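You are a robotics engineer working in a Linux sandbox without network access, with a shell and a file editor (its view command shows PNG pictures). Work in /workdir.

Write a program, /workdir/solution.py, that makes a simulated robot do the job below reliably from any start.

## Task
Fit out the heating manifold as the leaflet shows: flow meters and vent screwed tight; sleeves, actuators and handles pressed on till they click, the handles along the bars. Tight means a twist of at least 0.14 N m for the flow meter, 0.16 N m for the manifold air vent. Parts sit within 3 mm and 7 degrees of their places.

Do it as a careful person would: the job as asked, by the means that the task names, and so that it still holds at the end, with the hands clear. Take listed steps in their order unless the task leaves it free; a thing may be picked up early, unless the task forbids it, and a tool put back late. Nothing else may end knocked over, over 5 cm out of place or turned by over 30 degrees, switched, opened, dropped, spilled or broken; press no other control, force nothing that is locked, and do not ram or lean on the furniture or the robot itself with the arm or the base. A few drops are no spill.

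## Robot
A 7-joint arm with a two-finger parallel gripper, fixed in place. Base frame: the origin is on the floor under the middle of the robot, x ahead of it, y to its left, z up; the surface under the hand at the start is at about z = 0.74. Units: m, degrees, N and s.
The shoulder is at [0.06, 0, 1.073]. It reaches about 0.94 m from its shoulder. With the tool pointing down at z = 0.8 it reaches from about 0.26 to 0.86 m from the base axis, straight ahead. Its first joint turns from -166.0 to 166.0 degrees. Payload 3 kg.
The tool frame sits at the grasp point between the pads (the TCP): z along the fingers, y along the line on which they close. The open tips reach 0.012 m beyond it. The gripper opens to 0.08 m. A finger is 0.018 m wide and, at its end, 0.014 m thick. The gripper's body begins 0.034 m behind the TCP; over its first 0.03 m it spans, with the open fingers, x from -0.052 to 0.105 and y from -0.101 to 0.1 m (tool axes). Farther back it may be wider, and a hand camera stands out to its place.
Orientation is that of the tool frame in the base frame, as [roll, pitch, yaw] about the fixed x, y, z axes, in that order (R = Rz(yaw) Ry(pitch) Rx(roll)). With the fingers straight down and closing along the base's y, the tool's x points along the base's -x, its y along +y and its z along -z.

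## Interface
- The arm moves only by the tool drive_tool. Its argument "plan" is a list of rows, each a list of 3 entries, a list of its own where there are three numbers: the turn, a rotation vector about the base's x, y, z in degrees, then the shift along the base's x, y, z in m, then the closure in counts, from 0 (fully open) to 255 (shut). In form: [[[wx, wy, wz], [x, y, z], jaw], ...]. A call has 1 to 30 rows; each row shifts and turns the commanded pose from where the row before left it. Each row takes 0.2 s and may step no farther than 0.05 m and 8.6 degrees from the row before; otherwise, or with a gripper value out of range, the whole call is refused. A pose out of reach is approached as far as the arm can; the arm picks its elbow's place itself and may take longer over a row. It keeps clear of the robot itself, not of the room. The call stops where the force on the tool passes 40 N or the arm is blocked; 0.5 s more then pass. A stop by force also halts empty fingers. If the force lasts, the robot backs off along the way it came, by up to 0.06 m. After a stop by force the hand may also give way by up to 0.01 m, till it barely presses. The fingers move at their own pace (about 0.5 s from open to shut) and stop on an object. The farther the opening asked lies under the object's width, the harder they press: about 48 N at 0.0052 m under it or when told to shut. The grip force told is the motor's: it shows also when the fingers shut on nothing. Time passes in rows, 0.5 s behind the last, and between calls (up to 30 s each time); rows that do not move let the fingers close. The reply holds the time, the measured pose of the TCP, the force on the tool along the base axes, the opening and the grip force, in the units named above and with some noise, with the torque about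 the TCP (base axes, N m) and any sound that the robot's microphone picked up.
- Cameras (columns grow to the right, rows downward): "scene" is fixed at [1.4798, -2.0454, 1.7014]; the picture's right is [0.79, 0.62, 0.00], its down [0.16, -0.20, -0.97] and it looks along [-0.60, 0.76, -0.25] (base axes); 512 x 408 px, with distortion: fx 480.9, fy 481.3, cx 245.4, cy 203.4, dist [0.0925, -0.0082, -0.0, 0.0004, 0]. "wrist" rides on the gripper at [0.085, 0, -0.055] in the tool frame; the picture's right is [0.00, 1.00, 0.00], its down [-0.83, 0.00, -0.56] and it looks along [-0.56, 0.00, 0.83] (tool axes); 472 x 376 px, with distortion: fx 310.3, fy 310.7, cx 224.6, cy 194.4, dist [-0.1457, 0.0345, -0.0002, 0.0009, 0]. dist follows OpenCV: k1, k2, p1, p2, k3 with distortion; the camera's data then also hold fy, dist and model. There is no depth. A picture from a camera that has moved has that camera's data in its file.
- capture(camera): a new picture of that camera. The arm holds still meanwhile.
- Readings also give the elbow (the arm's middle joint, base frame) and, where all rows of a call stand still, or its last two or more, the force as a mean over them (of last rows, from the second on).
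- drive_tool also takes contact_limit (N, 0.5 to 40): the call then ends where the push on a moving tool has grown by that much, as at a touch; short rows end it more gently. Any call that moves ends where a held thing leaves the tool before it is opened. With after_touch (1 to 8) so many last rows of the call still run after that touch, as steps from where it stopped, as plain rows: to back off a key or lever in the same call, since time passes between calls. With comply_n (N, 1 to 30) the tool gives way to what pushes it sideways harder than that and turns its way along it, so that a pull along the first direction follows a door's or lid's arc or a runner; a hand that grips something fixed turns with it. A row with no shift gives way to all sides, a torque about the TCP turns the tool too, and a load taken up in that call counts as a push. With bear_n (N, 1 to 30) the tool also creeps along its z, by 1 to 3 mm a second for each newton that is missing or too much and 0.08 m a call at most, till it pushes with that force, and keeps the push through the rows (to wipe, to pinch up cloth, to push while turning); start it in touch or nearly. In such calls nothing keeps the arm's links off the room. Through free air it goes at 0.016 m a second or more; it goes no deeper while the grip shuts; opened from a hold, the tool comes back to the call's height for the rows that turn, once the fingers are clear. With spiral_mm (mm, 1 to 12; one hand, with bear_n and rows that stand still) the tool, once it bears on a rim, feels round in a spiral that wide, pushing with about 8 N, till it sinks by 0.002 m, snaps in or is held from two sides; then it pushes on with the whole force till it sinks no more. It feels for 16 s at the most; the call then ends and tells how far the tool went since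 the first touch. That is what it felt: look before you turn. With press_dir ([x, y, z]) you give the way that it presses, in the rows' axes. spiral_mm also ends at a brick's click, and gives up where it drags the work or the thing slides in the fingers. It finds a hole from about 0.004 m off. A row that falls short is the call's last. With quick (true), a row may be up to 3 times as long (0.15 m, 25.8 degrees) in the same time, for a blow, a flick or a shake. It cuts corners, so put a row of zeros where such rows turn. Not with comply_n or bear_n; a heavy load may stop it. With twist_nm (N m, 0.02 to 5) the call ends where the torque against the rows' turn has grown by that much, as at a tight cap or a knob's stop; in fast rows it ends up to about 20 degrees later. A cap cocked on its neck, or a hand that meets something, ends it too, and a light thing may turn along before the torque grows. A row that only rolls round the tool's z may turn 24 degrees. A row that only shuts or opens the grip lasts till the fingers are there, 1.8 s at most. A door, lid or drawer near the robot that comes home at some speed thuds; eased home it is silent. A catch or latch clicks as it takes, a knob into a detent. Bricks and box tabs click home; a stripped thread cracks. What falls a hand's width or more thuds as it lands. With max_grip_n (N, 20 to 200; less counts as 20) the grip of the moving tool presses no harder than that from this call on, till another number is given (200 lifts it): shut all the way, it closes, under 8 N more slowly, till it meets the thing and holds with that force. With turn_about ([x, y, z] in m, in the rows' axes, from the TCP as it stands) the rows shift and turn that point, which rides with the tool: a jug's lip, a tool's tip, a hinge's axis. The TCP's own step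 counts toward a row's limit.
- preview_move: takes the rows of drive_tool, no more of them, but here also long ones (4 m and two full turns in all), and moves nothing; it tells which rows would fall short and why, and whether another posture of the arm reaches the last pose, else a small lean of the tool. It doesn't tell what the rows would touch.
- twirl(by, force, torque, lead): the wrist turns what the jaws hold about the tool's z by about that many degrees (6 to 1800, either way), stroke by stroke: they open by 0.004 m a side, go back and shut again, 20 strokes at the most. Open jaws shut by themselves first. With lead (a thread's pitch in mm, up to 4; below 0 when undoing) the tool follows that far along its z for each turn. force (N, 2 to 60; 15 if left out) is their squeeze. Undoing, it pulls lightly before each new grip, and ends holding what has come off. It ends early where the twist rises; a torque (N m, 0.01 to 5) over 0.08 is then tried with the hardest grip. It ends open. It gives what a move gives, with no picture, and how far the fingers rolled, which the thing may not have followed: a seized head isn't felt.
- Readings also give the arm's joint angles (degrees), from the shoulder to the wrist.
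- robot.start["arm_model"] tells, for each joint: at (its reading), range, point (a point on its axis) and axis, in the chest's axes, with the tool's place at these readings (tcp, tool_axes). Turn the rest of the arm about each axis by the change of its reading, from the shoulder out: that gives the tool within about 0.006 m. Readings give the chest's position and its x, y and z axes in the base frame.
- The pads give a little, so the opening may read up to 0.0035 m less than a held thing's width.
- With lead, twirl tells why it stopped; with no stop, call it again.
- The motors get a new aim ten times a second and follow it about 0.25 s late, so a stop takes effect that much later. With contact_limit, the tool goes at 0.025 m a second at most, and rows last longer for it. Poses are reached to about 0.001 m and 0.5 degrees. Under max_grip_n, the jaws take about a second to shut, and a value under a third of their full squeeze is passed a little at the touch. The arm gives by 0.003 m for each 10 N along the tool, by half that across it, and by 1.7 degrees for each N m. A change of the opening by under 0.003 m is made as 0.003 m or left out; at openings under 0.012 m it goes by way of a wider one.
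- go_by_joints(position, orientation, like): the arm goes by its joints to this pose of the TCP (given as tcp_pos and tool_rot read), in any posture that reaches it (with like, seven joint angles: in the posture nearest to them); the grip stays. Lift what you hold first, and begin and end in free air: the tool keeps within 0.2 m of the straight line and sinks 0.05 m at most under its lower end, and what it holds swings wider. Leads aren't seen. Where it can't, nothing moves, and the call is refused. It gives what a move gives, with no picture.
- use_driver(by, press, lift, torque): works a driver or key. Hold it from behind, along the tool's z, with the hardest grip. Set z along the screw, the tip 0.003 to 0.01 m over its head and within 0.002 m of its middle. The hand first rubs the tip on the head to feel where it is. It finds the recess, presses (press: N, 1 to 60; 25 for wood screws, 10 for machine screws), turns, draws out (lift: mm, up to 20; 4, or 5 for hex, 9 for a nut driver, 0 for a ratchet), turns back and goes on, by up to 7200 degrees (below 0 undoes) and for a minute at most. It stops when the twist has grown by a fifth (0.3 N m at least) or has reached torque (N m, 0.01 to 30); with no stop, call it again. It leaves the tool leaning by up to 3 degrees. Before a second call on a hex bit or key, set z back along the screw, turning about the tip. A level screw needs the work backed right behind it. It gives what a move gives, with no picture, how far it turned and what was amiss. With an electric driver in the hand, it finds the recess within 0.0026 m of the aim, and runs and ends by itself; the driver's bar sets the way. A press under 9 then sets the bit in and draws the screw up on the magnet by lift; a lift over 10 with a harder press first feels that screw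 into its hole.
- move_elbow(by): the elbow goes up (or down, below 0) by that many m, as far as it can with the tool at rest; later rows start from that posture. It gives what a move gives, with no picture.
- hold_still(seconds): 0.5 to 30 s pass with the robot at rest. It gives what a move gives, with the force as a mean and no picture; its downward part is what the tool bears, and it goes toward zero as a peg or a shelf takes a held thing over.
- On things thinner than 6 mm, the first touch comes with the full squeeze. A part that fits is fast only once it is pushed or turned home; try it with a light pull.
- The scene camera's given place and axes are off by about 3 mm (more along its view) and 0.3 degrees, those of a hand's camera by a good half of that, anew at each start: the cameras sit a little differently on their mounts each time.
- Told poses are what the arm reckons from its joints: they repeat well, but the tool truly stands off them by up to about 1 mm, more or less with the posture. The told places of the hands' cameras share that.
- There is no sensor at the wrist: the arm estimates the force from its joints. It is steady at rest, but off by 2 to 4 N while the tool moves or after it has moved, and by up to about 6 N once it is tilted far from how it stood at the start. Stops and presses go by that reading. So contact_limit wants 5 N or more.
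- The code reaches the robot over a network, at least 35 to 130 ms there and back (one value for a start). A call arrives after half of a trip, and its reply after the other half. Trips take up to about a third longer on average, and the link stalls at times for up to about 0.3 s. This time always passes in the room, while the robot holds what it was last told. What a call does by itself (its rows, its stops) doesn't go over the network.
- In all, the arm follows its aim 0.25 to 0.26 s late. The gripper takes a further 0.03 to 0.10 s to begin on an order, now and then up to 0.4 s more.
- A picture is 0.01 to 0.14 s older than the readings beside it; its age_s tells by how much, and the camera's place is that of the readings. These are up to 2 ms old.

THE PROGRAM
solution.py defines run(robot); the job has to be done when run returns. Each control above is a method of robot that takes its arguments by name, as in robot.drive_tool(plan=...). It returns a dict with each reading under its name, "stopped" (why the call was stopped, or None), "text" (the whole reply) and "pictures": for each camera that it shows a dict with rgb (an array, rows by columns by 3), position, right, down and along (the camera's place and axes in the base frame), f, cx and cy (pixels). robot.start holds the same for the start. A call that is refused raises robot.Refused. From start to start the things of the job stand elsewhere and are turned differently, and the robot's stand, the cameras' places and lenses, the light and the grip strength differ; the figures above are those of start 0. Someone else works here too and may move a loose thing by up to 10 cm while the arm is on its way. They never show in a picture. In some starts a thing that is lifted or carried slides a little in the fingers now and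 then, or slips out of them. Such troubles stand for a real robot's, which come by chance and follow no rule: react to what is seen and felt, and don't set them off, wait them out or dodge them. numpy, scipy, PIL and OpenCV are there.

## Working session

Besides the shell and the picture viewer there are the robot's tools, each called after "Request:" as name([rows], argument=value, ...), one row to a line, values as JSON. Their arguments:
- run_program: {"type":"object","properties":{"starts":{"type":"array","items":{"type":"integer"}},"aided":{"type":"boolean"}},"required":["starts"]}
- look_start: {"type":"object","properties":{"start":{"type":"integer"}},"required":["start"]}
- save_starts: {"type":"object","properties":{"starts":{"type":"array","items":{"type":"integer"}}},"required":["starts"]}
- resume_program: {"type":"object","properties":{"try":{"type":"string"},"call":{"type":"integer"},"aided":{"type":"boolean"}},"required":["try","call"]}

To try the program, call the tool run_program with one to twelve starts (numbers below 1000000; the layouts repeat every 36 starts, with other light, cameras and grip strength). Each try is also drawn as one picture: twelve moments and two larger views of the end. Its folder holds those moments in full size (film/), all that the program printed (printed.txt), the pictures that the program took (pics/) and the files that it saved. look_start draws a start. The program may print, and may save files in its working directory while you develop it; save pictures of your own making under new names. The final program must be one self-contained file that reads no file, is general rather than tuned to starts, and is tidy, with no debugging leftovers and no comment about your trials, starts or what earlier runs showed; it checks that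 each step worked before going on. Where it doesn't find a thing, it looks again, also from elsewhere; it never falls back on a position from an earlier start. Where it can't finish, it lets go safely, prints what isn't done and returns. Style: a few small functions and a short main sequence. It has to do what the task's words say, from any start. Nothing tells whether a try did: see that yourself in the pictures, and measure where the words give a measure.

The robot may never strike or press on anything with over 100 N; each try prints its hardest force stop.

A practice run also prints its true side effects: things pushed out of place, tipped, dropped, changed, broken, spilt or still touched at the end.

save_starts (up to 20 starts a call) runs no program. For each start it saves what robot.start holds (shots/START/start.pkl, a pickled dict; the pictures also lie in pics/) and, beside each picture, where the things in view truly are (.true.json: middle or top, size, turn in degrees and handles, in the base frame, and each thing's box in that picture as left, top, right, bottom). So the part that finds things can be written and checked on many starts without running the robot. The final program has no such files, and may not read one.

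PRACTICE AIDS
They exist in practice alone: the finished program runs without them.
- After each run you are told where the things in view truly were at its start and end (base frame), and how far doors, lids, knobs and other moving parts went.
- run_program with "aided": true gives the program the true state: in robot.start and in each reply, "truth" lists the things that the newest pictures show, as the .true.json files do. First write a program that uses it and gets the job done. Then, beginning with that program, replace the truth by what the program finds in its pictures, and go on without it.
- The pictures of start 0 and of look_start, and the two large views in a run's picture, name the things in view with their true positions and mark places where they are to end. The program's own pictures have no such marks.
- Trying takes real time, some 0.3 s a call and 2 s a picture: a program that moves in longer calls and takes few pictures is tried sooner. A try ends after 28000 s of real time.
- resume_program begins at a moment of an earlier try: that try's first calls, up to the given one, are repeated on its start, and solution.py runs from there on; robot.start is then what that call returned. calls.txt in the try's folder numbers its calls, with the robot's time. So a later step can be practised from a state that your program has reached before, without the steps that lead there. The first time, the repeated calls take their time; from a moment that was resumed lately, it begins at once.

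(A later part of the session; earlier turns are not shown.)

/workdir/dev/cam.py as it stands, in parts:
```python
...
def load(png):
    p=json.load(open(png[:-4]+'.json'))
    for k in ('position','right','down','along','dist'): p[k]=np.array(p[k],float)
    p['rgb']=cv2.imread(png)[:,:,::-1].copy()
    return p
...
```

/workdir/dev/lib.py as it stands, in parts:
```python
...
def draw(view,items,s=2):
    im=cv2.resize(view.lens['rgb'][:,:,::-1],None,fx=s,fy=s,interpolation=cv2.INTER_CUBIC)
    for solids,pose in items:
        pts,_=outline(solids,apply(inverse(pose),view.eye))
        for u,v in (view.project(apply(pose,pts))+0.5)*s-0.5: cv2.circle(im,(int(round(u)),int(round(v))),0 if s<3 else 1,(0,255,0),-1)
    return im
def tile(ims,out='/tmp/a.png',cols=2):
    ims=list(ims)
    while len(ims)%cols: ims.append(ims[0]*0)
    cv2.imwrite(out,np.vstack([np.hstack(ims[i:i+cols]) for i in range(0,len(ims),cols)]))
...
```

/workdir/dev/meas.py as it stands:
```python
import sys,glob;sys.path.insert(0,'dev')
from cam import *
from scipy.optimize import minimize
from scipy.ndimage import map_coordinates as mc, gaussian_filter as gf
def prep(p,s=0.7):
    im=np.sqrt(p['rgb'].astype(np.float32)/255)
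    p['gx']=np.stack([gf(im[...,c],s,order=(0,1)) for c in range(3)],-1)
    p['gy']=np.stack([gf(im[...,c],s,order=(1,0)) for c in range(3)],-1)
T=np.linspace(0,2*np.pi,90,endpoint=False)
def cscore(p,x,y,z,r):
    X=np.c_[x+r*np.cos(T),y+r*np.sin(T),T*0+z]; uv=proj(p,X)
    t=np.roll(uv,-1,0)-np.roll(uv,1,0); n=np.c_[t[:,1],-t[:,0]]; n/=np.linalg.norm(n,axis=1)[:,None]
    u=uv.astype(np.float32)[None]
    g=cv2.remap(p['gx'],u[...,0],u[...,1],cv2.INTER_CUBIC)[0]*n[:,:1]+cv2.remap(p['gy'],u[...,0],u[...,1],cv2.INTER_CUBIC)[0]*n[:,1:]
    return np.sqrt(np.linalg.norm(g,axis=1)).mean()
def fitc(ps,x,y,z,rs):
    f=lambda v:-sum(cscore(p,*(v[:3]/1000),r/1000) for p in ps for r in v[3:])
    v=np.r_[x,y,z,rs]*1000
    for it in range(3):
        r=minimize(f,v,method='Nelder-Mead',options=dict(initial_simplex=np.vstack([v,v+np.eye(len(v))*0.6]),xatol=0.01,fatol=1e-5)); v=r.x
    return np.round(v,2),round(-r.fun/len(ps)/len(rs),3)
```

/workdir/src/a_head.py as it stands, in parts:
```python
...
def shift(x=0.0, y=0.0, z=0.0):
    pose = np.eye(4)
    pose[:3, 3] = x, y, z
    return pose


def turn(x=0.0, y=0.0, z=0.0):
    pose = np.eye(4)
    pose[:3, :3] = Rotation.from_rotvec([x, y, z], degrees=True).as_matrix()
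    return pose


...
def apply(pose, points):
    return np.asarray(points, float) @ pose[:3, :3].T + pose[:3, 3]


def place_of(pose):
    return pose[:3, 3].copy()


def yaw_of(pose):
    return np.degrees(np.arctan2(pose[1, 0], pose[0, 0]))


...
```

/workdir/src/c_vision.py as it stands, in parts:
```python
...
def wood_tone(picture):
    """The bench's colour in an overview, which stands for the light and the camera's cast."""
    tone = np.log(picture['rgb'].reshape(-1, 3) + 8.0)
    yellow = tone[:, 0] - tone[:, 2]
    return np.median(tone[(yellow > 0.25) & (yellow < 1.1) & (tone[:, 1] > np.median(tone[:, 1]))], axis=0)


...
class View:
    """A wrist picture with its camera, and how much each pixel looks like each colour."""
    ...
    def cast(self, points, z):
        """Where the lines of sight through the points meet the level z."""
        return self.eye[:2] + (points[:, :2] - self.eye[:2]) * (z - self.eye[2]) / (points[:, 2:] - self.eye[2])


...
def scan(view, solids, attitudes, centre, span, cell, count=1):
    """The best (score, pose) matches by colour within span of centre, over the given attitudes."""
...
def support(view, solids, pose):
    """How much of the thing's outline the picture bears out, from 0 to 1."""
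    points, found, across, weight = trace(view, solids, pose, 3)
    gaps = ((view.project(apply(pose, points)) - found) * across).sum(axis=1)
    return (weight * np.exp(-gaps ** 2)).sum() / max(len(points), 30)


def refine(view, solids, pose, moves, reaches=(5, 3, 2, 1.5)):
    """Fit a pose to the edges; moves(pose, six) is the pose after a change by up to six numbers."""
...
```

```bash
cd /workdir && cat src/c_vision.py dev/lib.py dev/base.py dev/sh.py
```

```text
# ---------------------------------------------------------------- seeing

def ramp(value, low, high):
    return np.clip((value - low) / (high - low), 0, 1)


def sample(image, pixels):
    pixels = np.clip(pixels, -9, 9999).astype(np.float32)
    return cv2.remap(image, pixels[..., 0], pixels[..., 1], cv2.INTER_LINEAR)


def wood_tone(picture):
    """The bench's colour in an overview, which stands for the light and the camera's cast."""
    tone = np.log(picture['rgb'].reshape(-1, 3) + 8.0)
    yellow = tone[:, 0] - tone[:, 2]
    return np.median(tone[(yellow > 0.25) & (yellow < 1.1) & (tone[:, 1] > np.median(tone[:, 1]))], axis=0)


def finger_mask(shape, opening):
    """1 where the fingers leave the picture free."""
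    free = np.ones(shape, np.float32)
    for side in (-1, 1):
        inner = 224.6 + side * (opening * 1.42 - 4)
        edge = [(0, 270), (66, 270), (86, 306), (150, 345), (150, 376), (0, 376)]
        cv2.fillPoly(free, [np.int32([(inner + side * u, v) for u, v in edge])], 0)
    return free


class View:
    """A wrist picture with its camera, and how much each pixel looks like each colour."""

    def __init__(self, picture, opening, mount, wood):
        self.lens = picture
        self.told = np.eye(4)
        self.told[:3] = np.transpose([picture['right'], picture['down'], picture['along'], picture['position'] * 1000])
        self.pose = self.told @ nudge(mount)
        self.tone = np.log(picture['rgb'] + np.float32(14))
        self.free = finger_mask(self.tone.shape[:2], opening)
        red, green, blue = np.moveaxis(np.log(cv2.GaussianBlur(picture['rgb'], (3, 3), 0.6) + 8.0) - wood, 2, 0)
        warm, yellow, light = red - green, green - blue, np.maximum(np.maximum(red, green), blue)
        self.colours = {
            'red': ramp(warm - 0.7 * yellow, 0.35, 0.7) * ramp(light, -2.4, -1.9),
            'blue': ramp(-warm - yellow, 0.85, 1.2) * ramp(light, -2.0, -1.5),
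            'brass': ramp(yellow - 0.5 * np.abs(warm), 0.12, 0.35) * ramp(light, -2.4, -1.9),
            'white': ramp(-warm - yellow, 0.2, 0.4) * ramp(-warm - yellow, 1.2, 0.85) * ramp(light, -1.2, -0.7),
            'black': ramp(light, -0.7, -1.2)}

    @property
    def eye(self):
        return place_of(self.pose)

    def project(self, points, pose=None):
        local = apply(inverse(self.pose if pose is None else pose), points)
        flat = np.clip(local[..., :2] / np.maximum(local[..., 2:], 1), -2, 2)
        x, y, square = flat[..., 0], flat[..., 1], (flat ** 2).sum(axis=-1)
        lens = self.lens
        k1, k2, p1, p2, k3 = lens['dist']
        bend = 1 + square * (k1 + square * (k2 + square * k3))
        return np.stack([lens['cx'] + lens['f'] * (x * bend + 2 * p1 * x * y + p2 * (square + 2 * x * x)),
                         lens['cy'] + lens['fy'] * (y * bend + 2 * p2 * x * y + p1 * (square + 2 * y * y))], axis=-1)

    def cast(self, points, z):
        """Where the lines of sight through the points meet the level z."""
        return self.eye[:2] + (points[:, :2] - self.eye[:2]) * (z - self.eye[2]) / (points[:, 2:] - self.eye[2])


def pattern(view, solids, pose, level, cell):
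    """Masks, centred on the pose, of the thing's colours and edges as they would show on a level plan."""
    def cells(points):
        return (view.cast(apply(pose, points), level) - view.cast(np.array([[*pose[:2, 3], level]]), level)) / cell

    eye = apply(inverse(pose), view.eye)
    hulls = [cells(solid.corners) for solid in solids]
    half = int(max(np.abs(hull).max() for hull in hulls)) + 6
    labels = np.zeros((2 * half + 1,) * 2, np.uint8)
    sight = unit(eye - solids[0].corners.mean(axis=0))
    for k in np.argsort([solid.corners.mean(axis=0) @ sight for solid in solids]):
        cv2.fillConvexPoly(labels, cv2.convexHull(np.int32((hulls[k] + half) * 16)), int(k) + 1, shift=4)
    colours = np.array([''] + [solid.colour for solid in solids])[labels]
    masks = {name: colours == name for name in view.colours if (colours == name).any()}
    halo = (cv2.dilate(labels, np.ones((9, 9))) > 0) & (labels == 0)
    total = sum(np.sqrt(mask.sum()) for mask in masks.values())
    return {name: (mask / mask.sum() - halo / halo.sum()) * np.sqrt(mask.sum()) / total for name, mask in masks.items()}


def scan(view, solids, attitudes, centre, span, cell, count=1):
    """The best (score, pose) matches by colour within span of centre, over the given attitudes."""
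    top = np.median([apply(attitudes[0], solid.corners)[:, 2].max() for solid in solids])
    size = max(np.linalg.norm(solid.corners, axis=1).max() for solid in solids)
    steps = np.arange(-int((span + size) / cell), int((span + size) / cell) + 1) * cell
    x, y = np.meshgrid(centre[0] + steps, centre[1] + steps)
    pixels = view.project(np.dstack([x, y, np.full_like(x, top)]))
    plans = {name: sample(np.float32(image * view.free), pixels) for name, image in view.colours.items()}
    scores = np.array([sum(cv2.filter2D(plans[name], -1, np.float32(mask), borderType=cv2.BORDER_CONSTANT)
                           for name, mask in pattern(view, solids, shift(*centre[:2]) @ attitude, top, cell).items())
                       for attitude in attitudes])
    scores[:, np.hypot(x - centre[0], y - centre[1]) > span] = -1
    found = []
    for _ in range(count):
        k, row, column = np.unravel_index(scores.argmax(), scores.shape)
        found.append((scores[k, row, column], shift(x[row, column], y[row, column]) @ attitudes[k]))
        scores[:, np.hypot(x - x[row, column], y - y[row, column]) < 25] = -1
    return found


def trace(view, solids, pose, reach):
    """Seek the picture's edges within reach pixels of the thing's outline.

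    Gives the outline's points, the pixels found, the directions sought in and the edges' strengths."""
    points, tangents = outline(solids, apply(inverse(pose), view.eye))
    pixels = view.project(apply(pose, points))
    along = unit(view.project(apply(pose, points + 0.2 * tangents)) - pixels)
    across = along[:, ::-1] * [1, -1]
    offsets = np.arange(-reach - 1, reach + 1.01, 0.25)
    lines = pixels[:, None] + offsets[:, None] * across[:, None]
    profiles = sum(sample(view.tone, lines + side * along[:, None]) for side in (-1.5, -0.5, 0.5, 1.5)) / 4
    slope = np.linalg.norm(profiles[:, 6:] - profiles[:, :-6], axis=2)
    middles, rows = offsets[3:-3], np.arange(len(points))
    peaks = (slope[:, 1:-1] >= slope[:, :-2]) & (slope[:, 1:-1] >= slope[:, 2:])
    best = (peaks * slope[:, 1:-1] * np.exp(-(middles[1:-1] / reach) ** 2)).argmax(axis=1) + 1
    strength = slope[rows, best] * peaks.any(axis=1)
    shown = sample(view.free, lines).min(axis=1) > 0.99
    found = pixels + middles[best, None] * across
    return points[shown], found[shown], across[shown], (strength / (strength + 0.15))[shown]


def misfit(view, traced, pose, camera=None):
    points, found, across, weight = traced
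    return ((view.project(apply(pose, points), camera) - found) * across).sum(axis=1) * weight


def support(view, solids, pose):
    """How much of the thing's outline the picture bears out, from 0 to 1."""
    points, found, across, weight = trace(view, solids, pose, 3)
    gaps = ((view.project(apply(pose, points)) - found) * across).sum(axis=1)
    return (weight * np.exp(-gaps ** 2)).sum() / max(len(points), 30)


def refine(view, solids, pose, moves, reaches=(5, 3, 2, 1.5)):
    """Fit a pose to the edges; moves(pose, six) is the pose after a change by up to six numbers."""
    for reach in reaches:
        traced = trace(view, solids, pose, reach)
        fit = least_squares(lambda six: np.r_[misfit(view, traced, moves(pose, six)), 0.05 * six],
                            np.zeros(6), loss='cauchy', f_scale=reach / 5)
        pose = moves(pose, fit.x)
    return pose


def slide(pose, six):
    """A move on the bench."""
    return shift(*place_of(pose)) @ shift(*six[:2]) @ turn(z=six[5]) @ shift(*-place_of(pose)) @ pose


def calibrate(views, pose):
    """Fit the manifold's pose and the camera's true seat on the hand to close views from several sides."""
    mount = np.zeros(6)
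    stiffness = np.array([0.5, 0.5, 0.5, 8, 8, 8])
    for reach in (7, 5, 3, 2, 1.5, 1.5):
        traces = [trace(view, FITTINGS, pose, reach) for view in views]

        def errors(guess):
            moved = slide(pose, guess[6:]) @ shift(z=guess[8])
            return np.concatenate([misfit(view, traced, moved, view.told @ nudge(guess[:6]))
                                   for view, traced in zip(views, traces)] + [0.1 * guess[6:], stiffness * guess[:6]])

        fit = least_squares(errors, np.r_[mount, np.zeros(6)], loss='soft_l1', f_scale=reach / 5).x
        mount, pose = fit[:6], slide(pose, fit[6:]) @ shift(z=fit[8])
        for view in views:
            view.pose = view.told @ nudge(mount)
    return pose, mount
import sys,glob,json,time
sys.path.insert(0,'/workdir/dev')
from cam import load,sheet
import cam
for f in sorted(glob.glob('/workdir/src/[a-y]_*.py')): exec(compile(open(f).read(),f,'exec'))
np.set_printoptions(precision=2,suppress=True,linewidth=200)
def draw(view,items,s=2):
    im=cv2.resize(view.lens['rgb'][:,:,::-1],None,fx=s,fy=s,interpolation=cv2.INTER_CUBIC)
    for solids,pose in items:
        pts,_=outline(solids,apply(inverse(pose),view.eye))
        for u,v in (view.project(apply(pose,pts))+0.5)*s-0.5: cv2.circle(im,(int(round(u)),int(round(v))),0 if s<3 else 1,(0,255,0),-1)
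    return im
def tile(ims,out='/tmp/a.png',cols=2):
    ims=list(ims)
    while len(ims)%cols: ims.append(ims[0]*0)
    cv2.imwrite(out,np.vstack([np.hstack(ims[i:i+cols]) for i in range(0,len(ims),cols)]))
def cmap(v):
    c=v.colours; im=c['red'][...,None]*[0,0,255]+c['blue'][...,None]*[255,60,0]+c['brass'][...,None]*[0,200,200]+c['white'][...,None]*[200,200,200]+c['black'][...,None]*[0,90,0]
    return np.uint8(np.clip(im*(0.5+0.5*v.free[...,None]),0,255))
import numpy as np, cv2, json
from scipy.spatial.transform import Rotation as Rot
np.set_printoptions(precision=4,suppress=True,linewidth=200)
SKIP=('chest','elbow','joints allow','joint angles')
class Arm:
    def __init__(s,robot):
        s.r=robot; s.last=robot.start; s.jaw=0
        if 'tcp_pos' not in s.last: s.last=robot.hold_still(seconds=0.5)
    @property
    def p(s): return np.array(s.last['tcp_pos'])
    @property
    def R(s): return Rot.from_euler('xyz',s.last['tool_rot'],degrees=True)
    def show(s,tag=''):
        print('--',tag,' | '.join(l for l in s.last['text'].split('\n') if not l.startswith(SKIP)))
    def call(s,name,**kw):
        s.last=getattr(s.r,name)(**kw); return s.last
    def rows(s,rows,**kw):
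        return s.call('drive_tool',plan=[[[float(a) for a in w],[float(a) for a in d],int(j)] for w,d,j in rows],**kw)
    def go(s,p,R=None,jaw=None,step=0.04,**kw):
        R=s.R if R is None else R
        if jaw is not None: s.jaw=jaw
        d=np.array(p)-s.p; w=(R*s.R.inv()).as_rotvec(degrees=True)
        n=int(max(1,np.ceil(np.linalg.norm(d)/step),np.ceil(np.linalg.norm(w)/8)))
        rows=[[w/n,d/n,s.jaw]]*n
        for i in range(0,n,30): s.rows(rows[i:i+30],**kw)
        return s.last
    def fine(s,p,R,n=3,log=False):
        for i in range(n):
            s.go(p,R); e=(s.p-p)*1000; a=(s.R*R.inv()).as_rotvec(degrees=True)
            if log: print('   err',e.round(2),a.round(2))
            if np.abs(e).max()<0.25 and np.abs(a).max()<0.25: break
    def grip(s,jaw,**kw):
        s.jaw=jaw; return s.rows([[[0,0,0],[0,0,0],jaw]],**kw)
    def still(s,n=1,**kw): return s.rows([[[0,0,0],[0,0,0],s.jaw]]*n,**kw)
    def pic(s,name=None):
        r=s.r.capture(camera='wrist'); s.truth=r.get('truth'); return r['pictures']['wrist']
    def tell(s,name,near):
        t=[t for t in s.truth if name in t['name']]
        if t: t=min(t,key=lambda t:np.linalg.norm(np.array(t['centre'][:2])-near[:2])); print('   TRUE',t)
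def jaw(w): return int(round(255*(1-w/0.08)))
def down(yaw,tilt=0):
    return Rot.from_euler('z',yaw,degrees=True)*Rot.from_euler('y',-tilt,degrees=True)*Rot.from_euler('xyz',[180,0,180],degrees=True)
CAM=np.array([0.085,0,-0.055]); AL=np.array([-0.562,0,0.827])
def view(target,dist,R):
    return np.array(target)-R.apply(AL)*dist-R.apply(CAM)
def V(xy,z): return np.array([xy[0],xy[1],z])
import sys,glob
from cam import *
run=glob.glob(f'runs/{sys.argv[1]}*')[0]
fs=sorted(glob.glob(run+'/pics/*wrist.png'))
sel=eval('fs['+sys.argv[2]+']') if ':' in sys.argv[2] else [f for f in fs if str(int(f.split('/')[-1].split('_')[0])) in sys.argv[2].split(',')]
cols=int(sys.argv[3]) if len(sys.argv)>3 else 4
sheet(sel,'/tmp/a.png',cols,4/cols); print(len(fs),len(sel))
```

```bash
cd /workdir && cat dev/cam.py solution.py dev/t.py; head -c 3500 runs/007_start0/printed.txt; echo; ls runs/007_start0/pics; cat runs/007_start0/pics/*1_wrist.json | head -60
```

```text
import numpy as np, cv2, json, pickle
def load(png):
    p=json.load(open(png[:-4]+'.json'))
    for k in ('position','right','down','along','dist'): p[k]=np.array(p[k],float)
    p['rgb']=cv2.imread(png)[:,:,::-1].copy()
    return p
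def K(p): return np.array([[p['f'],0,p['cx']],[0,p['fy'],p['cy']],[0,0,1.]])
def Rm(p): return np.array([p['right'],p['down'],p['along']])
def rays(p,uv):
    uv=np.asarray(uv,float).reshape(-1,1,2)
    n=cv2.undistortPointsIter(uv,K(p),p['dist'],None,None,(3,50,1e-9)).reshape(-1,2)
    return np.c_[n,np.ones(len(n))]@Rm(p)
def onz(p,uv,z):
    d=rays(p,uv); t=(z-p['position'][2])/d[:,2]
    return p['position']+d*t[:,None]
def proj(p,X):
    X=np.asarray(X,float); q=(X-p['position'])@Rm(p).T
    x=q[...,0]/q[...,2]; y=q[...,1]/q[...,2]; r=x*x+y*y; k1,k2,p1,p2,k3=p['dist']
    s=1+k1*r+k2*r*r+k3*r**3
    return np.stack([p['f']*(x*s+2*p1*x*y+p2*(r+2*x*x))+p['cx'],p['fy']*(y*s+p1*(r+2*y*y)+2*p2*x*y)+p['cy']],-1)
def tri(ps,uvs):
    A=np.zeros((3,3));b=np.zeros(3)
    for p,uv in zip(ps,uvs):
        d=rays(p,uv)[0];d/=np.linalg.norm(d);M=np.eye(3)-np.outer(d,d);A+=M;b+=M@p['position']
    return np.linalg.solve(A,b)
def big(png,out,s=3,box=None):
    im=cv2.imread(png)
    if box: im=im[box[1]:box[3],box[0]:box[2]]
    cv2.imwrite(out,cv2.resize(im,None,fx=s,fy=s,interpolation=cv2.INTER_CUBIC))
def sheet(files,out,cols=2,s=2,box=None):
    ims=[]
    for f in files:
        im=cv2.imread(f)
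        if box: im=im[box[1]:box[3],box[0]:box[2]]
        im=cv2.resize(im,None,fx=s,fy=s,interpolation=cv2.INTER_CUBIC)
        cv2.putText(im,f.split('/')[-1][:-4],(5,18),0,0.6,(0,255,0),2); ims.append(im)
    while len(ims)%cols: ims.append(ims[0]*0)
    cv2.imwrite(out,np.vstack([np.hstack(ims[i:i+cols]) for i in range(0,len(ims),cols)]))
def ortho(p,c,half,z,res=0.0004,yaw=0):
    """top view; image right = u axis (yaw), image up = v axis"""
    hx,hy=(half,half) if np.isscalar(half) else half
    u=np.arange(-hx,hx,res); v=np.arange(hy,-hy,-res); U,V=np.meshgrid(u,v)
    a=np.radians(yaw); X=np.stack([c[0]+U*np.cos(a)-V*np.sin(a),c[1]+U*np.sin(a)+V*np.cos(a),U*0+z],-1)
    uv=proj(p,X).astype(np.float32)
    return cv2.remap(p['rgb'],uv[...,0],uv[...,1],cv2.INTER_CUBIC)
def side(p,c,half,zr,res=0.0002):
    """view on the vertical plane through c that faces the camera"""
    d=np.array(c[:2])-p['position'][:2]; d/=np.linalg.norm(d); e=np.array([d[1],-d[0]])
    u=np.arange(-half,half,res); z=np.arange(zr[1],zr[0],-res); U,Z=np.meshgrid(u,z)
    X=np.stack([c[0]+U*e[0],c[1]+U*e[1],Z],-1); uv=proj(p,X).astype(np.float32)
    return cv2.remap(p['rgb'],uv[...,0],uv[...,1],cv2.INTER_CUBIC)
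import numpy as np, cv2, json
from scipy.spatial.transform import Rotation as Rot
np.set_printoptions(precision=4,suppress=True,linewidth=200)
SKIP=('chest','elbow','joints allow','joint angles')
class Arm:
    def __init__(s,robot):
        s.r=robot; s.last=robot.start; s.jaw=0
        if 'tcp_pos' not in s.last: s.last=robot.hold_still(seconds=0.5)
    @property
    def p(s): return np.array(s.last['tcp_pos'])
    @property
    def R(s): return Rot.from_euler('xyz',s.last['tool_rot'],degrees=True)
    def show(s,tag=''):
        print('--',tag,' | '.join(l for l in s.last['text'].split('\n') if not l.startswith(SKIP)))
    def call(s,name,**kw):
        s.last=getattr(s.r,name)(**kw); return s.last
    def rows(s,rows,**kw):
        return s.call('drive_tool',plan=[[[float(a) for a in w],[float(a) for a in d],int(j)] for w,d,j in rows],**kw)
    def go(s,p,R=None,jaw=None,step=0.04,**kw):
        R=s.R if R is None else R
        if jaw is not None: s.jaw=jaw
        d=np.array(p)-s.p; w=(R*s.R.inv()).as_rotvec(degrees=True)
        n=int(max(1,np.ceil(np.linalg.norm(d)/step),np.ceil(np.linalg.norm(w)/8)))
        rows=[[w/n,d/n,s.jaw]]*n
        for i in range(0,n,30): s.rows(rows[i:i+30],**kw)
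        return s.last
    def fine(s,p,R,n=3,log=False):
        for i in range(n):
            s.go(p,R); e=(s.p-p)*1000; a=(s.R*R.inv()).as_rotvec(degrees=True)
            if log: print('   err',e.round(2),a.round(2))
            if np.abs(e).max()<0.25 and np.abs(a).max()<0.25: break
    def grip(s,jaw,**kw):
        s.jaw=jaw; return s.rows([[[0,0,0],[0,0,0],jaw]],**kw)
    def still(s,n=1,**kw): return s.rows([[[0,0,0],[0,0,0],s.jaw]]*n,**kw)
    def pic(s,name=None):
        r=s.r.capture(camera='wrist'); s.truth=r.get('truth'); return r['pictures']['wrist']
    def tell(s,name,near):
        t=[t for t in s.truth if name in t['name']]
        if t: t=min(t,key=lambda t:np.linalg.norm(np.array(t['centre'][:2])-near[:2])); print('   TRUE',t)
def jaw(w): return int(round(255*(1-w/0.08)))
def down(yaw,tilt=0):
    return Rot.from_euler('z',yaw,degrees=True)*Rot.from_euler('y',-tilt,degrees=True)*Rot.from_euler('xyz',[180,0,180],degrees=True)
CAM=np.array([0.085,0,-0.055]); AL=np.array([-0.562,0,0.827])
def view(target,dist,R):
    return np.array(target)-R.apply(AL)*dist-R.apply(CAM)
def V(xy,z): return np.array([xy[0],xy[1],z])
def run(robot):
    a=Arm(robot)
    a.go(V(a.p,1.15))
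    for az in (25,0,50,-25):
        R=down(az,-12); c=np.array([0.06+0.47*np.cos(np.radians(az)),0.47*np.sin(np.radians(az))])
        a.go(V(c,1.22),R); a.show(str(az)); print(a.last['joint angles']); a.pic(); print('TRUTH',json.dumps(a.truth))
from lib import *
ims=[]
for s in (0,1,3,5,6,7,8,11,13,16):
    f=sorted(glob.glob(f'runs/007_start{s}/pics/*wrist.png'))[1 if s not in(1,13) else 2]
    p=load(f); w=wood_tone(p); v=View(p,80,np.zeros(6),w); print(s,np.exp(w))
    ims+=[p['rgb'][:,:,::-1],cmap(v)]
tile(ims,cols=4)
-- 25 clock: 4.0 | tcp_pos: [0.4862, 0.1991, 1.2201] | tool_rot: [-179.9, -12.3, -155.1] | wrist_force: [1.7, -0.5, -0.2] | wrist_torque: [0.08, 0.24, 0.06] | opening: 0.08 | grasp_force: 0.0
[66.4, -10.3, -37.4, 103.7, -5.3, 96.8, 5.1]
TRUTH [{"name": "valve insert", "centre": [0.163, 0.484, 0.761], "size": [0.024, 0.02, 0.036], "yaw": -14.0, "tilt": 0, "foot_top_z": [0.743, 0.779]}, {"name": "valve insert", "centre": [0.229, 0.467, 0.761], "size": [0.024, 0.02, 0.036], "yaw": 3.0, "tilt": 0, "foot_top_z": [0.743, 0.779]}, {"name": "valve insert", "centre": [0.295, 0.45, 0.761], "size": [0.024, 0.02, 0.036], "yaw": 20.0, "tilt": 0, "foot_top_z": [0.743, 0.779]}, {"name": "blue thermometer", "centre": [0.263, 0.599, 0.757], "size": [0.039, 0.039, 0.029], "yaw": -14.0, "tilt": 0, "foot_top_z": [0.743, 0.772]}, {"name": "valve actuator", "centre": [0.794, 0.345, 0.767], "size": [0.041, 0.041, 0.055], "yaw": -76.0, "tilt": 0, "foot_top_z": [0.74, 0.795]}, {"name": "locking sleeve", "centre": [0.635, 0.18, 0.755], "size": [0.034, 0.034, 0.03], "yaw": -66.0, "tilt": 0, "foot_top_z": [0.74, 0.77]}, {"name": "valve actuator", "centre": [0.79, 0.219, 0.767], "size": [0.041, 0.041, 0.055], "yaw": -72.0, "tilt": 0, "foot_top_z": [0.74, 0.795]}, {"name": "flow meter",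 "centre": [0.246, 0.533, 0.777], "size": [0.025, 0.025, 0.062], "yaw": -14.0, "tilt": 0, "foot_top_z": [0.746, 0.808]}, {"name": "locking sleeve", "centre": [0.71, 0.245, 0.755], "size": [0.034, 0.034, 0.03], "yaw": -79.0, "tilt": 0, "foot_top_z": [0.74, 0.77]}, {"name": "valve actuator", "centre": [0.88, 0.298, 0.767], "size": [0.041, 0.041, 0.055], "yaw": -61.0, "tilt": 0, "foot_top_z": [0.74, 0.795]}, {"name": "flow meter", "centre": [0.312, 0.516, 0.777], "size": [0.025, 0.025, 0.062], "yaw": -14.0, "tilt": 0, "foot_top_z": [0.746, 0.808]}, {"name": "locking sleeve", "centre": [0.64, 0.087, 0.755], "size": [0.034, 0.034, 0.03], "yaw": -36.0, "tilt": 0, "foot_top_z": [0.74, 0.77]}, {"name": "manifold air vent", "centre": [0.329, 0.582, 0.778], "size": [0.034, 0.034, 0.065], "yaw": -14.0, "tilt": 0, "foot_top_z": [0.746, 0.811]}, {"name": "red butterfly handle", "centre": [0.51, 0.155, 0.751], "size": [0.056, 0.02, 0.022], "yaw": -64.0, "tilt": 0, "foot_top_z": [0.74, 0.762]}, {"name": "blue butterfly handle", "centre": [0.636, -0.009, 0.751], "size": [0.056, 0.02, 0.022], "yaw": -67.0, "tilt": 0, "foot_top_z": [0.74, 0.762]}]
-- 0 clock: 6.0 | tcp_pos: [0.5291, 0.0003, 1.2203] | tool_rot: [179.8, -11.6, 179.9] | wrist_force: [1.8, -0.5, 0.5] | wrist_torque: [0.08, 0.26, 0.06] | opening: 0.08 | grasp_force: 0.0
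[55.2, -13.9, -48.7, 104.3, -8.5, 96.5, 8.4]
TRUTH [{"name": "valve actuator", "centre": [0.794, 0.345, 0.767], "size": [0.041, 0.041, 0.055], "yaw": -76.0, "tilt": 0, "foot_top_z": [0.74, 0.795]}, {"name": "locking sleeve", "centre": [0.635, 0.18, 0.755], "size": [0.034, 0.034, 0.03], "yaw": -66.0, "tilt": 0, "foot_top_z": [0.74, 0.77]}, {"name": "valve actuator", "centre": [0.79, 0.219, 0.767], "size": [0.041, 0.041, 0.055], "yaw": -72.0, "tilt": 0, "foot_top_z": [0.74, 0.795]}, {"name": "locking sleeve", "centre": [0.71, 0.245, 0.755], "size": [0.034, 0.034, 0.03], "yaw": -79.0, "tilt": 0, "foot_top_z": [0.74, 0.77]}, {"name": "valve actuator", "centre": [0.88, 0.298, 0.767], "size": [0.041, 0.041, 0.055], "yaw": -61.0, "tilt": 0, "foot_top_z": [0.74, 0.795]}, {"name": "locking sleeve", "centre": [0.64, 0.087, 0.755], "size": [0.034, 0.034, 0.03], "yaw": -36.0, "tilt": 0,
000_scene.json
000_scene.png
000_wrist.json
000_wrist.png
003_wrist.json
003_wrist.png
006_wrist.json
006_wrist.png
008_wrist.json
008_wrist.png
011_wrist.json
011_wrist.png
{"position": [0.4209, -0.1683, 1.2908], "right": [0.4259, 0.9047, 0.0015], "down": [0.8353, -0.3938, 0.3836], "along": [0.3478, -0.1622, -0.9235], "f": 310.3, "cx": 224.6, "cy": 194.4, "fy": 310.7, "dist": [-0.1457, 0.0345, -0.0002, 0.0009, 0], "model": "radial", "age_s": 0.037}
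```

View /workdir/start0/pics/000_scene.png

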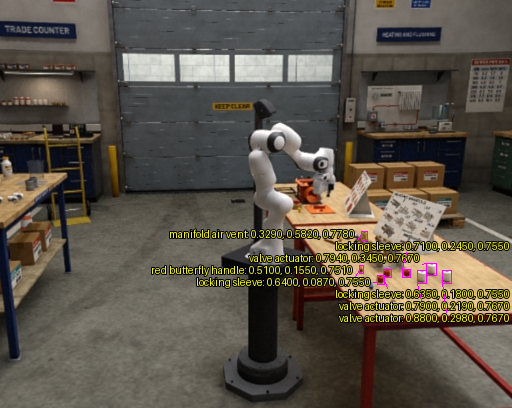

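```bash
cd /workdir && cat > dev/t.py <<'EOF'
from lib import *
ims=[]
for s in (0,1,3,5):
    for f in sorted(glob.glob(f'runs/007_start{s}/pics/*wrist.png'))[1:]:
        ims.append(cv2.imread(f))
tile(ims,cols=4)
EOF
python3 dev/t.py; for s in 0 1 2 3 4 5 6 7 8 9 10 11 12 13 14 15 16 17 18 19; do python3 - <<EOF
import json,pickle
t=json.load(open([f for f in __import__('glob').glob('shots/$s/**/*scene*.true.json',recursive=True)][0]))
t=t if isinstance(t,list) else t.get('things',t)
print($s,' '.join(f"{x['name'].split()[-1][:4]}({x['centre'][0]*1000:.0f},{x['centre'][1]*1000:.0f})" for x in t if 'insert' not in x['name'] and 'therm' not in x['name'] and 'meter' not in x['name']))
EOF
done
```

```text
0 actu(794,345) slee(635,180) actu(790,219) slee(710,245) actu(880,298) slee(640,87) vent(329,582) hand(510,155)
1 actu(819,-226) slee(540,-270) actu(776,-441) slee(687,-344) actu(846,-416) slee(610,-368) vent(656,119) hand(435,-301)
2 actu(755,389) slee(631,238) actu(716,293) slee(690,171) actu(913,220) slee(729,116) vent(308,504) hand(613,141) hand(652,40)
3 actu(749,351) slee(596,167) actu(801,275) slee(717,230) actu(838,205) slee(770,139) vent(443,619) hand(533,111)
4 actu(715,293) slee(638,154) actu(784,355) slee(718,194) actu(842,240) slee(766,120) hand(528,209) hand(632,57) boar(196,554)
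5 actu(746,302) slee(645,247) actu(842,311) slee(612,195) actu(859,214) slee(771,96) vent(375,694) hand(648,115) hand(588,35)
6 actu(740,460) slee(695,230) actu(818,321) slee(826,229) actu(918,263) slee(740,78) hand(649,166) hand(734,264)
7 actu(771,285) slee(706,238) actu(865,301) slee(691,94) actu(902,242) slee(782,86) vent(359,634) hand(809,181)
8 actu(744,301) slee(694,257) actu(815,359) slee(759,174) actu(843,230) slee(720,-2) vent(376,600) hand(528,146) hand(643,133)
9 actu(817,-276) slee(705,-280) actu(820,-409) slee(645,-297) actu(734,-394) slee(560,-494) vent(735,196) hand(505,-215)
10 actu(742,264) slee(517,210) actu(826,354) slee(694,150) actu(869,218) slee(834,140) vent(333,523) hand(567,99)
11 actu(795,383) slee(520,202) actu(760,241) slee(806,200) actu(894,262) slee(792,103) vent(364,611) hand(555,77)
12 actu(721,375) slee(612,190) actu(821,228) slee(769,268) actu(897,291) slee(713,136) vent(361,667) hand(724,243) hand(671,63)
13 actu(716,-334) slee(593,-357) actu(827,-406) slee(528,-375) actu(806,-474) slee(678,-478) vent(603,174) hand(510,-242)
14 actu(776,372) slee(569,189) actu(858,249) slee(685,259) actu(876,173) slee(734,76) hand(473,152) hand(589,93)
15 actu(759,-232) slee(638,-310) actu(702,-339) slee(560,-394) actu(766,-452) slee(650,-402) vent(763,219) hand(579,-304)
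16 actu(736,438) slee(594,242) actu(786,359) slee(639,322) actu(814,238) slee(637,195) vent(357,690) hand(436,243)
17 actu(789,359) slee(704,263) actu(847,265) slee(768,285) actu(877,199) slee(827,87) vent(365,545) hand(545,165) hand(667,81)
18 actu(763,383) slee(719,231) actu(779,206) slee(835,233) actu(889,138) slee(715,123) vent(380,650) hand(526,117) hand(677,79)
19 actu(711,388) slee(674,265) actu(863,265) slee(792,223) actu(835,157) slee(785,84) vent(327,541) hand(635,140) hand(740,44)
```

View /tmp/a.png

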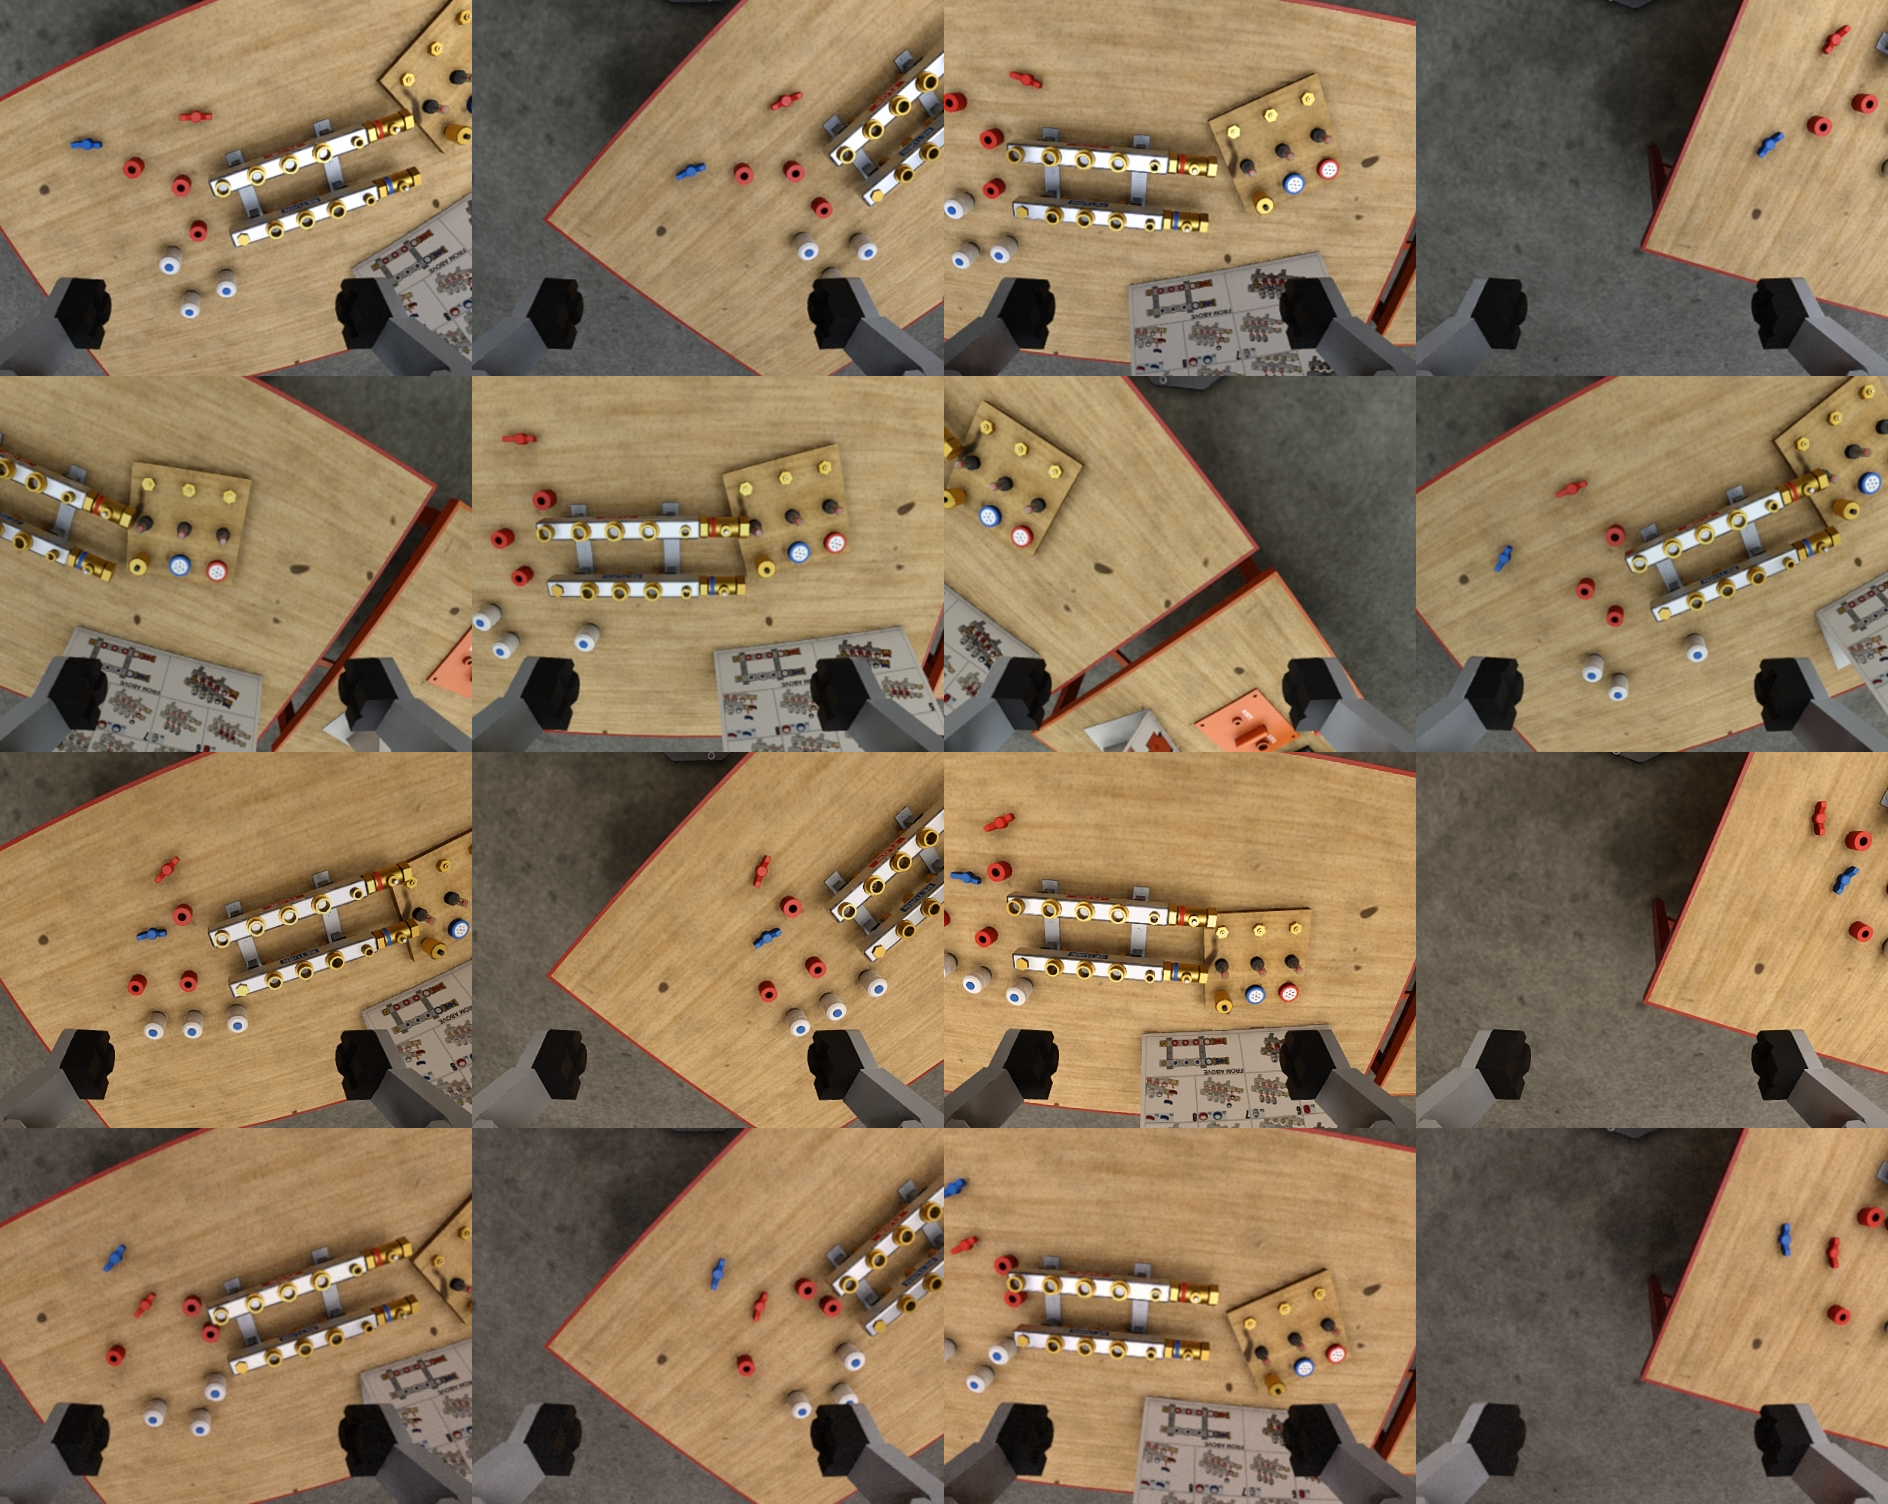

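```bash
cd /workdir && cat > dev/t1.py <<'EOF'
from lib import *
ims=[]
for s in (0,1,3,5,6,7,8,11,13,16):
    fs=sorted(glob.glob(f'runs/007_start{s}/pics/*wrist.png'))[1:]
    ps=[load(f) for f in fs]; w=wood_tone(ps[0])
    vs=[View(p,80,np.zeros(6),w) for p in ps]
    out=[]
    for v in vs:
        t=time.time()
        c=v.cast(apply(v.pose,[[0,0,100]]),816)[0]
        sc,pose=scan(v,BODY+FITTINGS,[shift(z=740)@turn(z=a) for a in range(0,360,6)],c,300,5)[0]
        t1=time.time()-t
        p2=refine(v,FITTINGS,pose,slide,(7,5,3,2))
        out.append((sc,p2,v))
        print(s,'%.2f'%sc,place_of(pose),'%.0f'%yaw_of(pose),place_of(p2),'%.1f'%yaw_of(p2),'sup %.2f'%support(v,FITTINGS,p2),'t %.1f %.1f'%(t1,time.time()-t))
    sc,p2,v=max(out,key=lambda o:o[0]); ims.append(draw(v,[(BODY+FITTINGS,p2)],2))
tile(ims[:4])
EOF
python3 dev/t1.py
```

```text
0 0.41 [545.46 352.98 740.  ] -42 [539.1  351.07 740.  ] -44.5 sup 0.44 t 0.5 0.6
0 0.20 [ 445.01 -210.06  740.  ] 84 [ 445.   -208.39  740.  ] 83.3 sup 0.13 t 0.5 0.6
0 0.35 [540.18 361.07 740.  ] -42 [537.16 353.57 740.  ] -45.2 sup 0.43 t 0.5 0.6
0 0.21 [ 319.71 -346.69  740.  ] 60 [ 320.37 -346.06  740.  ] 60.8 sup 0.11 t 0.5 0.6
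1 0.21 [855.12 255.99 740.  ] 96 [854.78 252.78 740.  ] 93.5 sup 0.21 t 0.5 0.6
1 0.41 [ 633.1  -127.67  740.  ] -90 [ 632.12 -130.65  740.  ] -90.3 sup 0.42 t 0.6 0.7
1 0.19 [627.11 493.48 740.  ] 180 [630.49 499.35 740.  ] 178.2 sup 0.19 t 0.5 0.6
1 0.48 [ 633.57 -134.4   740.  ] -90 [ 631.92 -134.02  740.  ] -90.0 sup 0.43 t 0.5 0.6
3 0.38 [543.27 352.15 740.  ] -48 [541.41 356.3  740.  ] -45.1 sup 0.48 t 0.5 0.6
3 0.19 [537.84 228.3  740.  ] 150 [536.39 231.35 740.  ] 149.8 sup 0.20 t 0.5 0.6
3 0.33 [541.62 365.5  740.  ] -42 [541.07 357.98 740.  ] -45.2 sup 0.48 t 0.5 0.6
3 0.17 [ 532.54 -347.47  740.  ] -132 [ 532.57 -343.77  740.  ] -132.7 sup 0.13 t 0.5 0.6
5 0.41 [546.53 355.27 740.  ] -42 [541.03 350.74 740.  ] -44.3 sup 0.41 t 0.5 0.7
5 0.20 [620.2  279.34 740.  ] -42 [619.36 277.37 740.  ] -45.7 sup 0.31 t 0.5 0.6
5 0.34 [541.67 361.86 740.  ] -42 [537.39 355.26 740.  ] -44.0 sup 0.42 t 0.5 0.6
5 0.20 [ 548.42 -354.65  740.  ] -126 [ 548.62 -354.84  740.  ] -125.4 sup 0.13 t 0.5 0.6
6 0.39 [541.74 354.96 740.  ] -42 [539.37 351.01 740.  ] -45.4 sup 0.47 t 0.5 0.7
6 0.18 [623.67 271.87 740.  ] -42 [618.36 272.88 740.  ] -44.7 sup 0.30 t 0.6 0.7
6 0.34 [544.23 362.89 740.  ] -42 [540.65 353.99 740.  ] -44.4 sup 0.40 t 0.5 0.7
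6 0.17 [ 545.93 -354.38  740.  ] -126 [ 546.79 -352.75  740.  ] -125.0 sup 0.12 t 0.5 0.6
7 0.41 [547.81 356.27 740.  ] -42 [539.39 354.1  740.  ] -44.5 sup 0.43 t 0.5 0.7
7 0.19 [621.91 275.53 740.  ] -42 [618.1  274.47 740.  ] -44.4 sup 0.30 t 0.6 0.7
7 0.32 [541.69 365.91 740.  ] -42 [540.48 357.31 740.  ] -45.2 sup 0.42 t 0.5 0.7
7 0.18 [ 541.46 -357.72  740.  ] -126 [ 539.86 -361.08  740.  ] -125.0 sup 0.13 t 0.5 0.6
8 0.40 [542.38 354.47 740.  ] -42 [538.27 352.28 740.  ] -44.5 sup 0.43 t 0.6 0.7
8 0.19 [619.9  275.92 740.  ] -42 [617.14 275.1  740.  ] -44.5 sup 0.28 t 0.6 0.7
8 0.32 [540.67 363.2  740.  ] -42 [537.52 355.59 740.  ] -45.5 sup 0.41 t 0.5 0.7
8 0.16 [ 548.03 -356.52  740.  ] -126 [ 549.45 -353.45  740.  ] -126.0 sup 0.11 t 0.5 0.6
11 0.41 [542.68 350.08 740.  ] -42 [538.34 349.85 740.  ] -44.0 sup 0.40 t 0.5 0.7
11 0.20 [622.07 272.16 740.  ] -42 [616.65 268.86 740.  ] -45.0 sup 0.27 t 0.5 0.7
11 0.34 [540.65 363.03 740.  ] -42 [535.63 354.94 740.  ] -44.3 sup 0.38 t 0.5 0.6
11 0.18 [ 560.7  -362.77  740.  ] -120 [ 557.94 -362.52  740.  ] -120.4 sup 0.12 t 0.5 0.6
13 0.24 [852.08 271.72 740.  ] 108 [856.37 269.57 740.  ] 106.7 sup 0.24 t 0.5 0.6
13 0.43 [ 632.9  -127.81  740.  ] -90 [ 633.86 -130.23  740.  ] -90.6 sup 0.49 t 0.5 0.6
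13 0.20 [187.46 547.84 740.  ] 162 [186.97 547.75 740.  ] 161.9 sup 0.16 t 0.5 0.6
13 0.48 [ 634.85 -128.64  740.  ] -90 [ 632.76 -126.36  740.  ] -90.8 sup 0.47 t 0.5 0.6
16 0.42 [475.83 419.47 740.  ] -42 [469.9  419.83 740.  ] -44.4 sup 0.41 t 0.5 0.6
16 0.17 [ 724.89 -290.49  740.  ] 78 [ 726.65 -294.17  740.  ] 77.6 sup 0.11 t 0.5 0.6
16 0.32 [475.62 429.51 740.  ] -42 [471.73 424.41 740.  ] -45.0 sup 0.40 t 0.5 0.6
16 0.16 [ 499.43 -317.04  740.  ] -132 [ 501.29 -316.6   740.  ] -131.1 sup 0.13 t 0.5 0.6
```

```bash
cd /workdir && python3 - <<'EOF'
import glob,json,numpy as np
for r in ('004_start15','005_start15'):
  for f in sorted(glob.glob(f'runs/{r}/pics/*wrist.json'))[:24]:
    p=json.load(open(f)); a=np.array(p['along']); e=np.array(p['position']); t=e+a*(0.82-e[2])/a[2]
    print(f.split('/')[1][:3],f.split('/')[-1][:3],e,np.round(t[:2],3),round(np.degrees(np.arctan2(a[1],a[0]))),round(np.degrees(np.arcsin(-a[2]))))
EOF
python3 dev/sh.py 004 1: 4
```

```text
004 000 [ 0.4486 -0.0046  1.0831] [ 0.628 -0.005] 0 56
004 002 [0.6535 0.0709 0.9997] [0.655 0.07 ] -33 90
004 004 [ 0.6534 -0.0299  0.9995] [ 0.655 -0.03 ] -12 90
004 006 [ 0.6537 -0.1297  0.9993] [ 0.655 -0.13 ] -10 90
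004 009 [ 0.5248 -0.1301  0.9536] [ 0.616 -0.13 ] 0 56
004 011 [ 0.526  -0.0286  0.954 ] [ 0.617 -0.029] 0 56
004 013 [0.5255 0.0704 0.9538] [0.616 0.07 ] 0 56
004 015 [0.6101 0.0698 0.9618] [0.705 0.07 ] 0 56
004 017 [ 0.6101 -0.0297  0.9622] [ 0.706 -0.03 ] 0 56
004 020 [ 0.6098 -0.1309  0.9623] [ 0.706 -0.131] 0 56
004 024 [ 0.4002 -0.1003  0.8968] [ 0.639 -0.1  ] 0 18
004 026 [0.3998 0.0503 0.8968] [0.636 0.05 ] 0 18
004 030 [0.6523 0.2457 1.0423] [0.658 0.246] 3 89
004 032 [0.5275 0.1962 0.8954] [0.578 0.214] 20 55
004 034 [0.5801 0.2186 0.9216] [0.647 0.242] 19 55
004 036 [0.6453 0.2323 0.9214] [0.712 0.256] 20 55
004 040 [0.4481 0.2186 0.8664] [0.548 0.227] 5 25
004 045 [ 0.5677 -0.3313  1.0763] [ 0.616 -0.33 ] 1 79
004 047 [ 0.4565 -0.298   0.8853] [ 0.521 -0.298] 0 46
004 050 [ 0.5309 -0.3137  0.92  ] [ 0.63  -0.314] 0 45
004 052 [ 0.3378 -0.3235  0.8599] [ 0.469 -0.324] 0 17
005 000 [ 0.4486 -0.0046  1.0831] [ 0.628 -0.005] 0 56
005 008 [0.527  0.2179 0.8834] [0.57  0.224] 8 55
005 013 [0.5285 0.2168 0.8267] [0.533 0.218] 9 56
005 016 [0.5284 0.217  0.8267] [0.533 0.218] 9 56
005 019 [0.5271 0.2165 0.9551] [0.618 0.231] 9 56
005 026 [ 0.6869 -0.2164  0.9206] [ 0.687 -0.147] 90 55
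005 029 [ 0.6876 -0.2151  0.9007] [ 0.687 -0.16 ] 90 56
005 031 [ 0.6876 -0.215   0.9007] [ 0.687 -0.16 ] 90 56
005 034 [ 0.6868 -0.2156  0.951 ] [ 0.687 -0.126] 90 56
005 040 [0.5959 0.2246 0.9049] [0.65  0.246] 22 56
005 046 [0.5954 0.2241 0.8405] [0.608 0.229] 22 56
005 048 [0.5954 0.2241 0.8406] [0.608 0.229] 22 56
005 052 [0.5959 0.2239 0.975 ] [0.694 0.263] 22 56
005 059 [ 0.5833 -0.2159  0.9311] [ 0.584 -0.14 ] 90 56
005 061 [ 0.5832 -0.2158  0.9191] [ 0.583 -0.148] 90 56
005 063 [ 0.5831 -0.2158  0.919 ] [ 0.583 -0.148] 90 56
005 066 [ 0.5828 -0.0453  0.9184] [ 0.583 -0.112] -90 56
21 20
```

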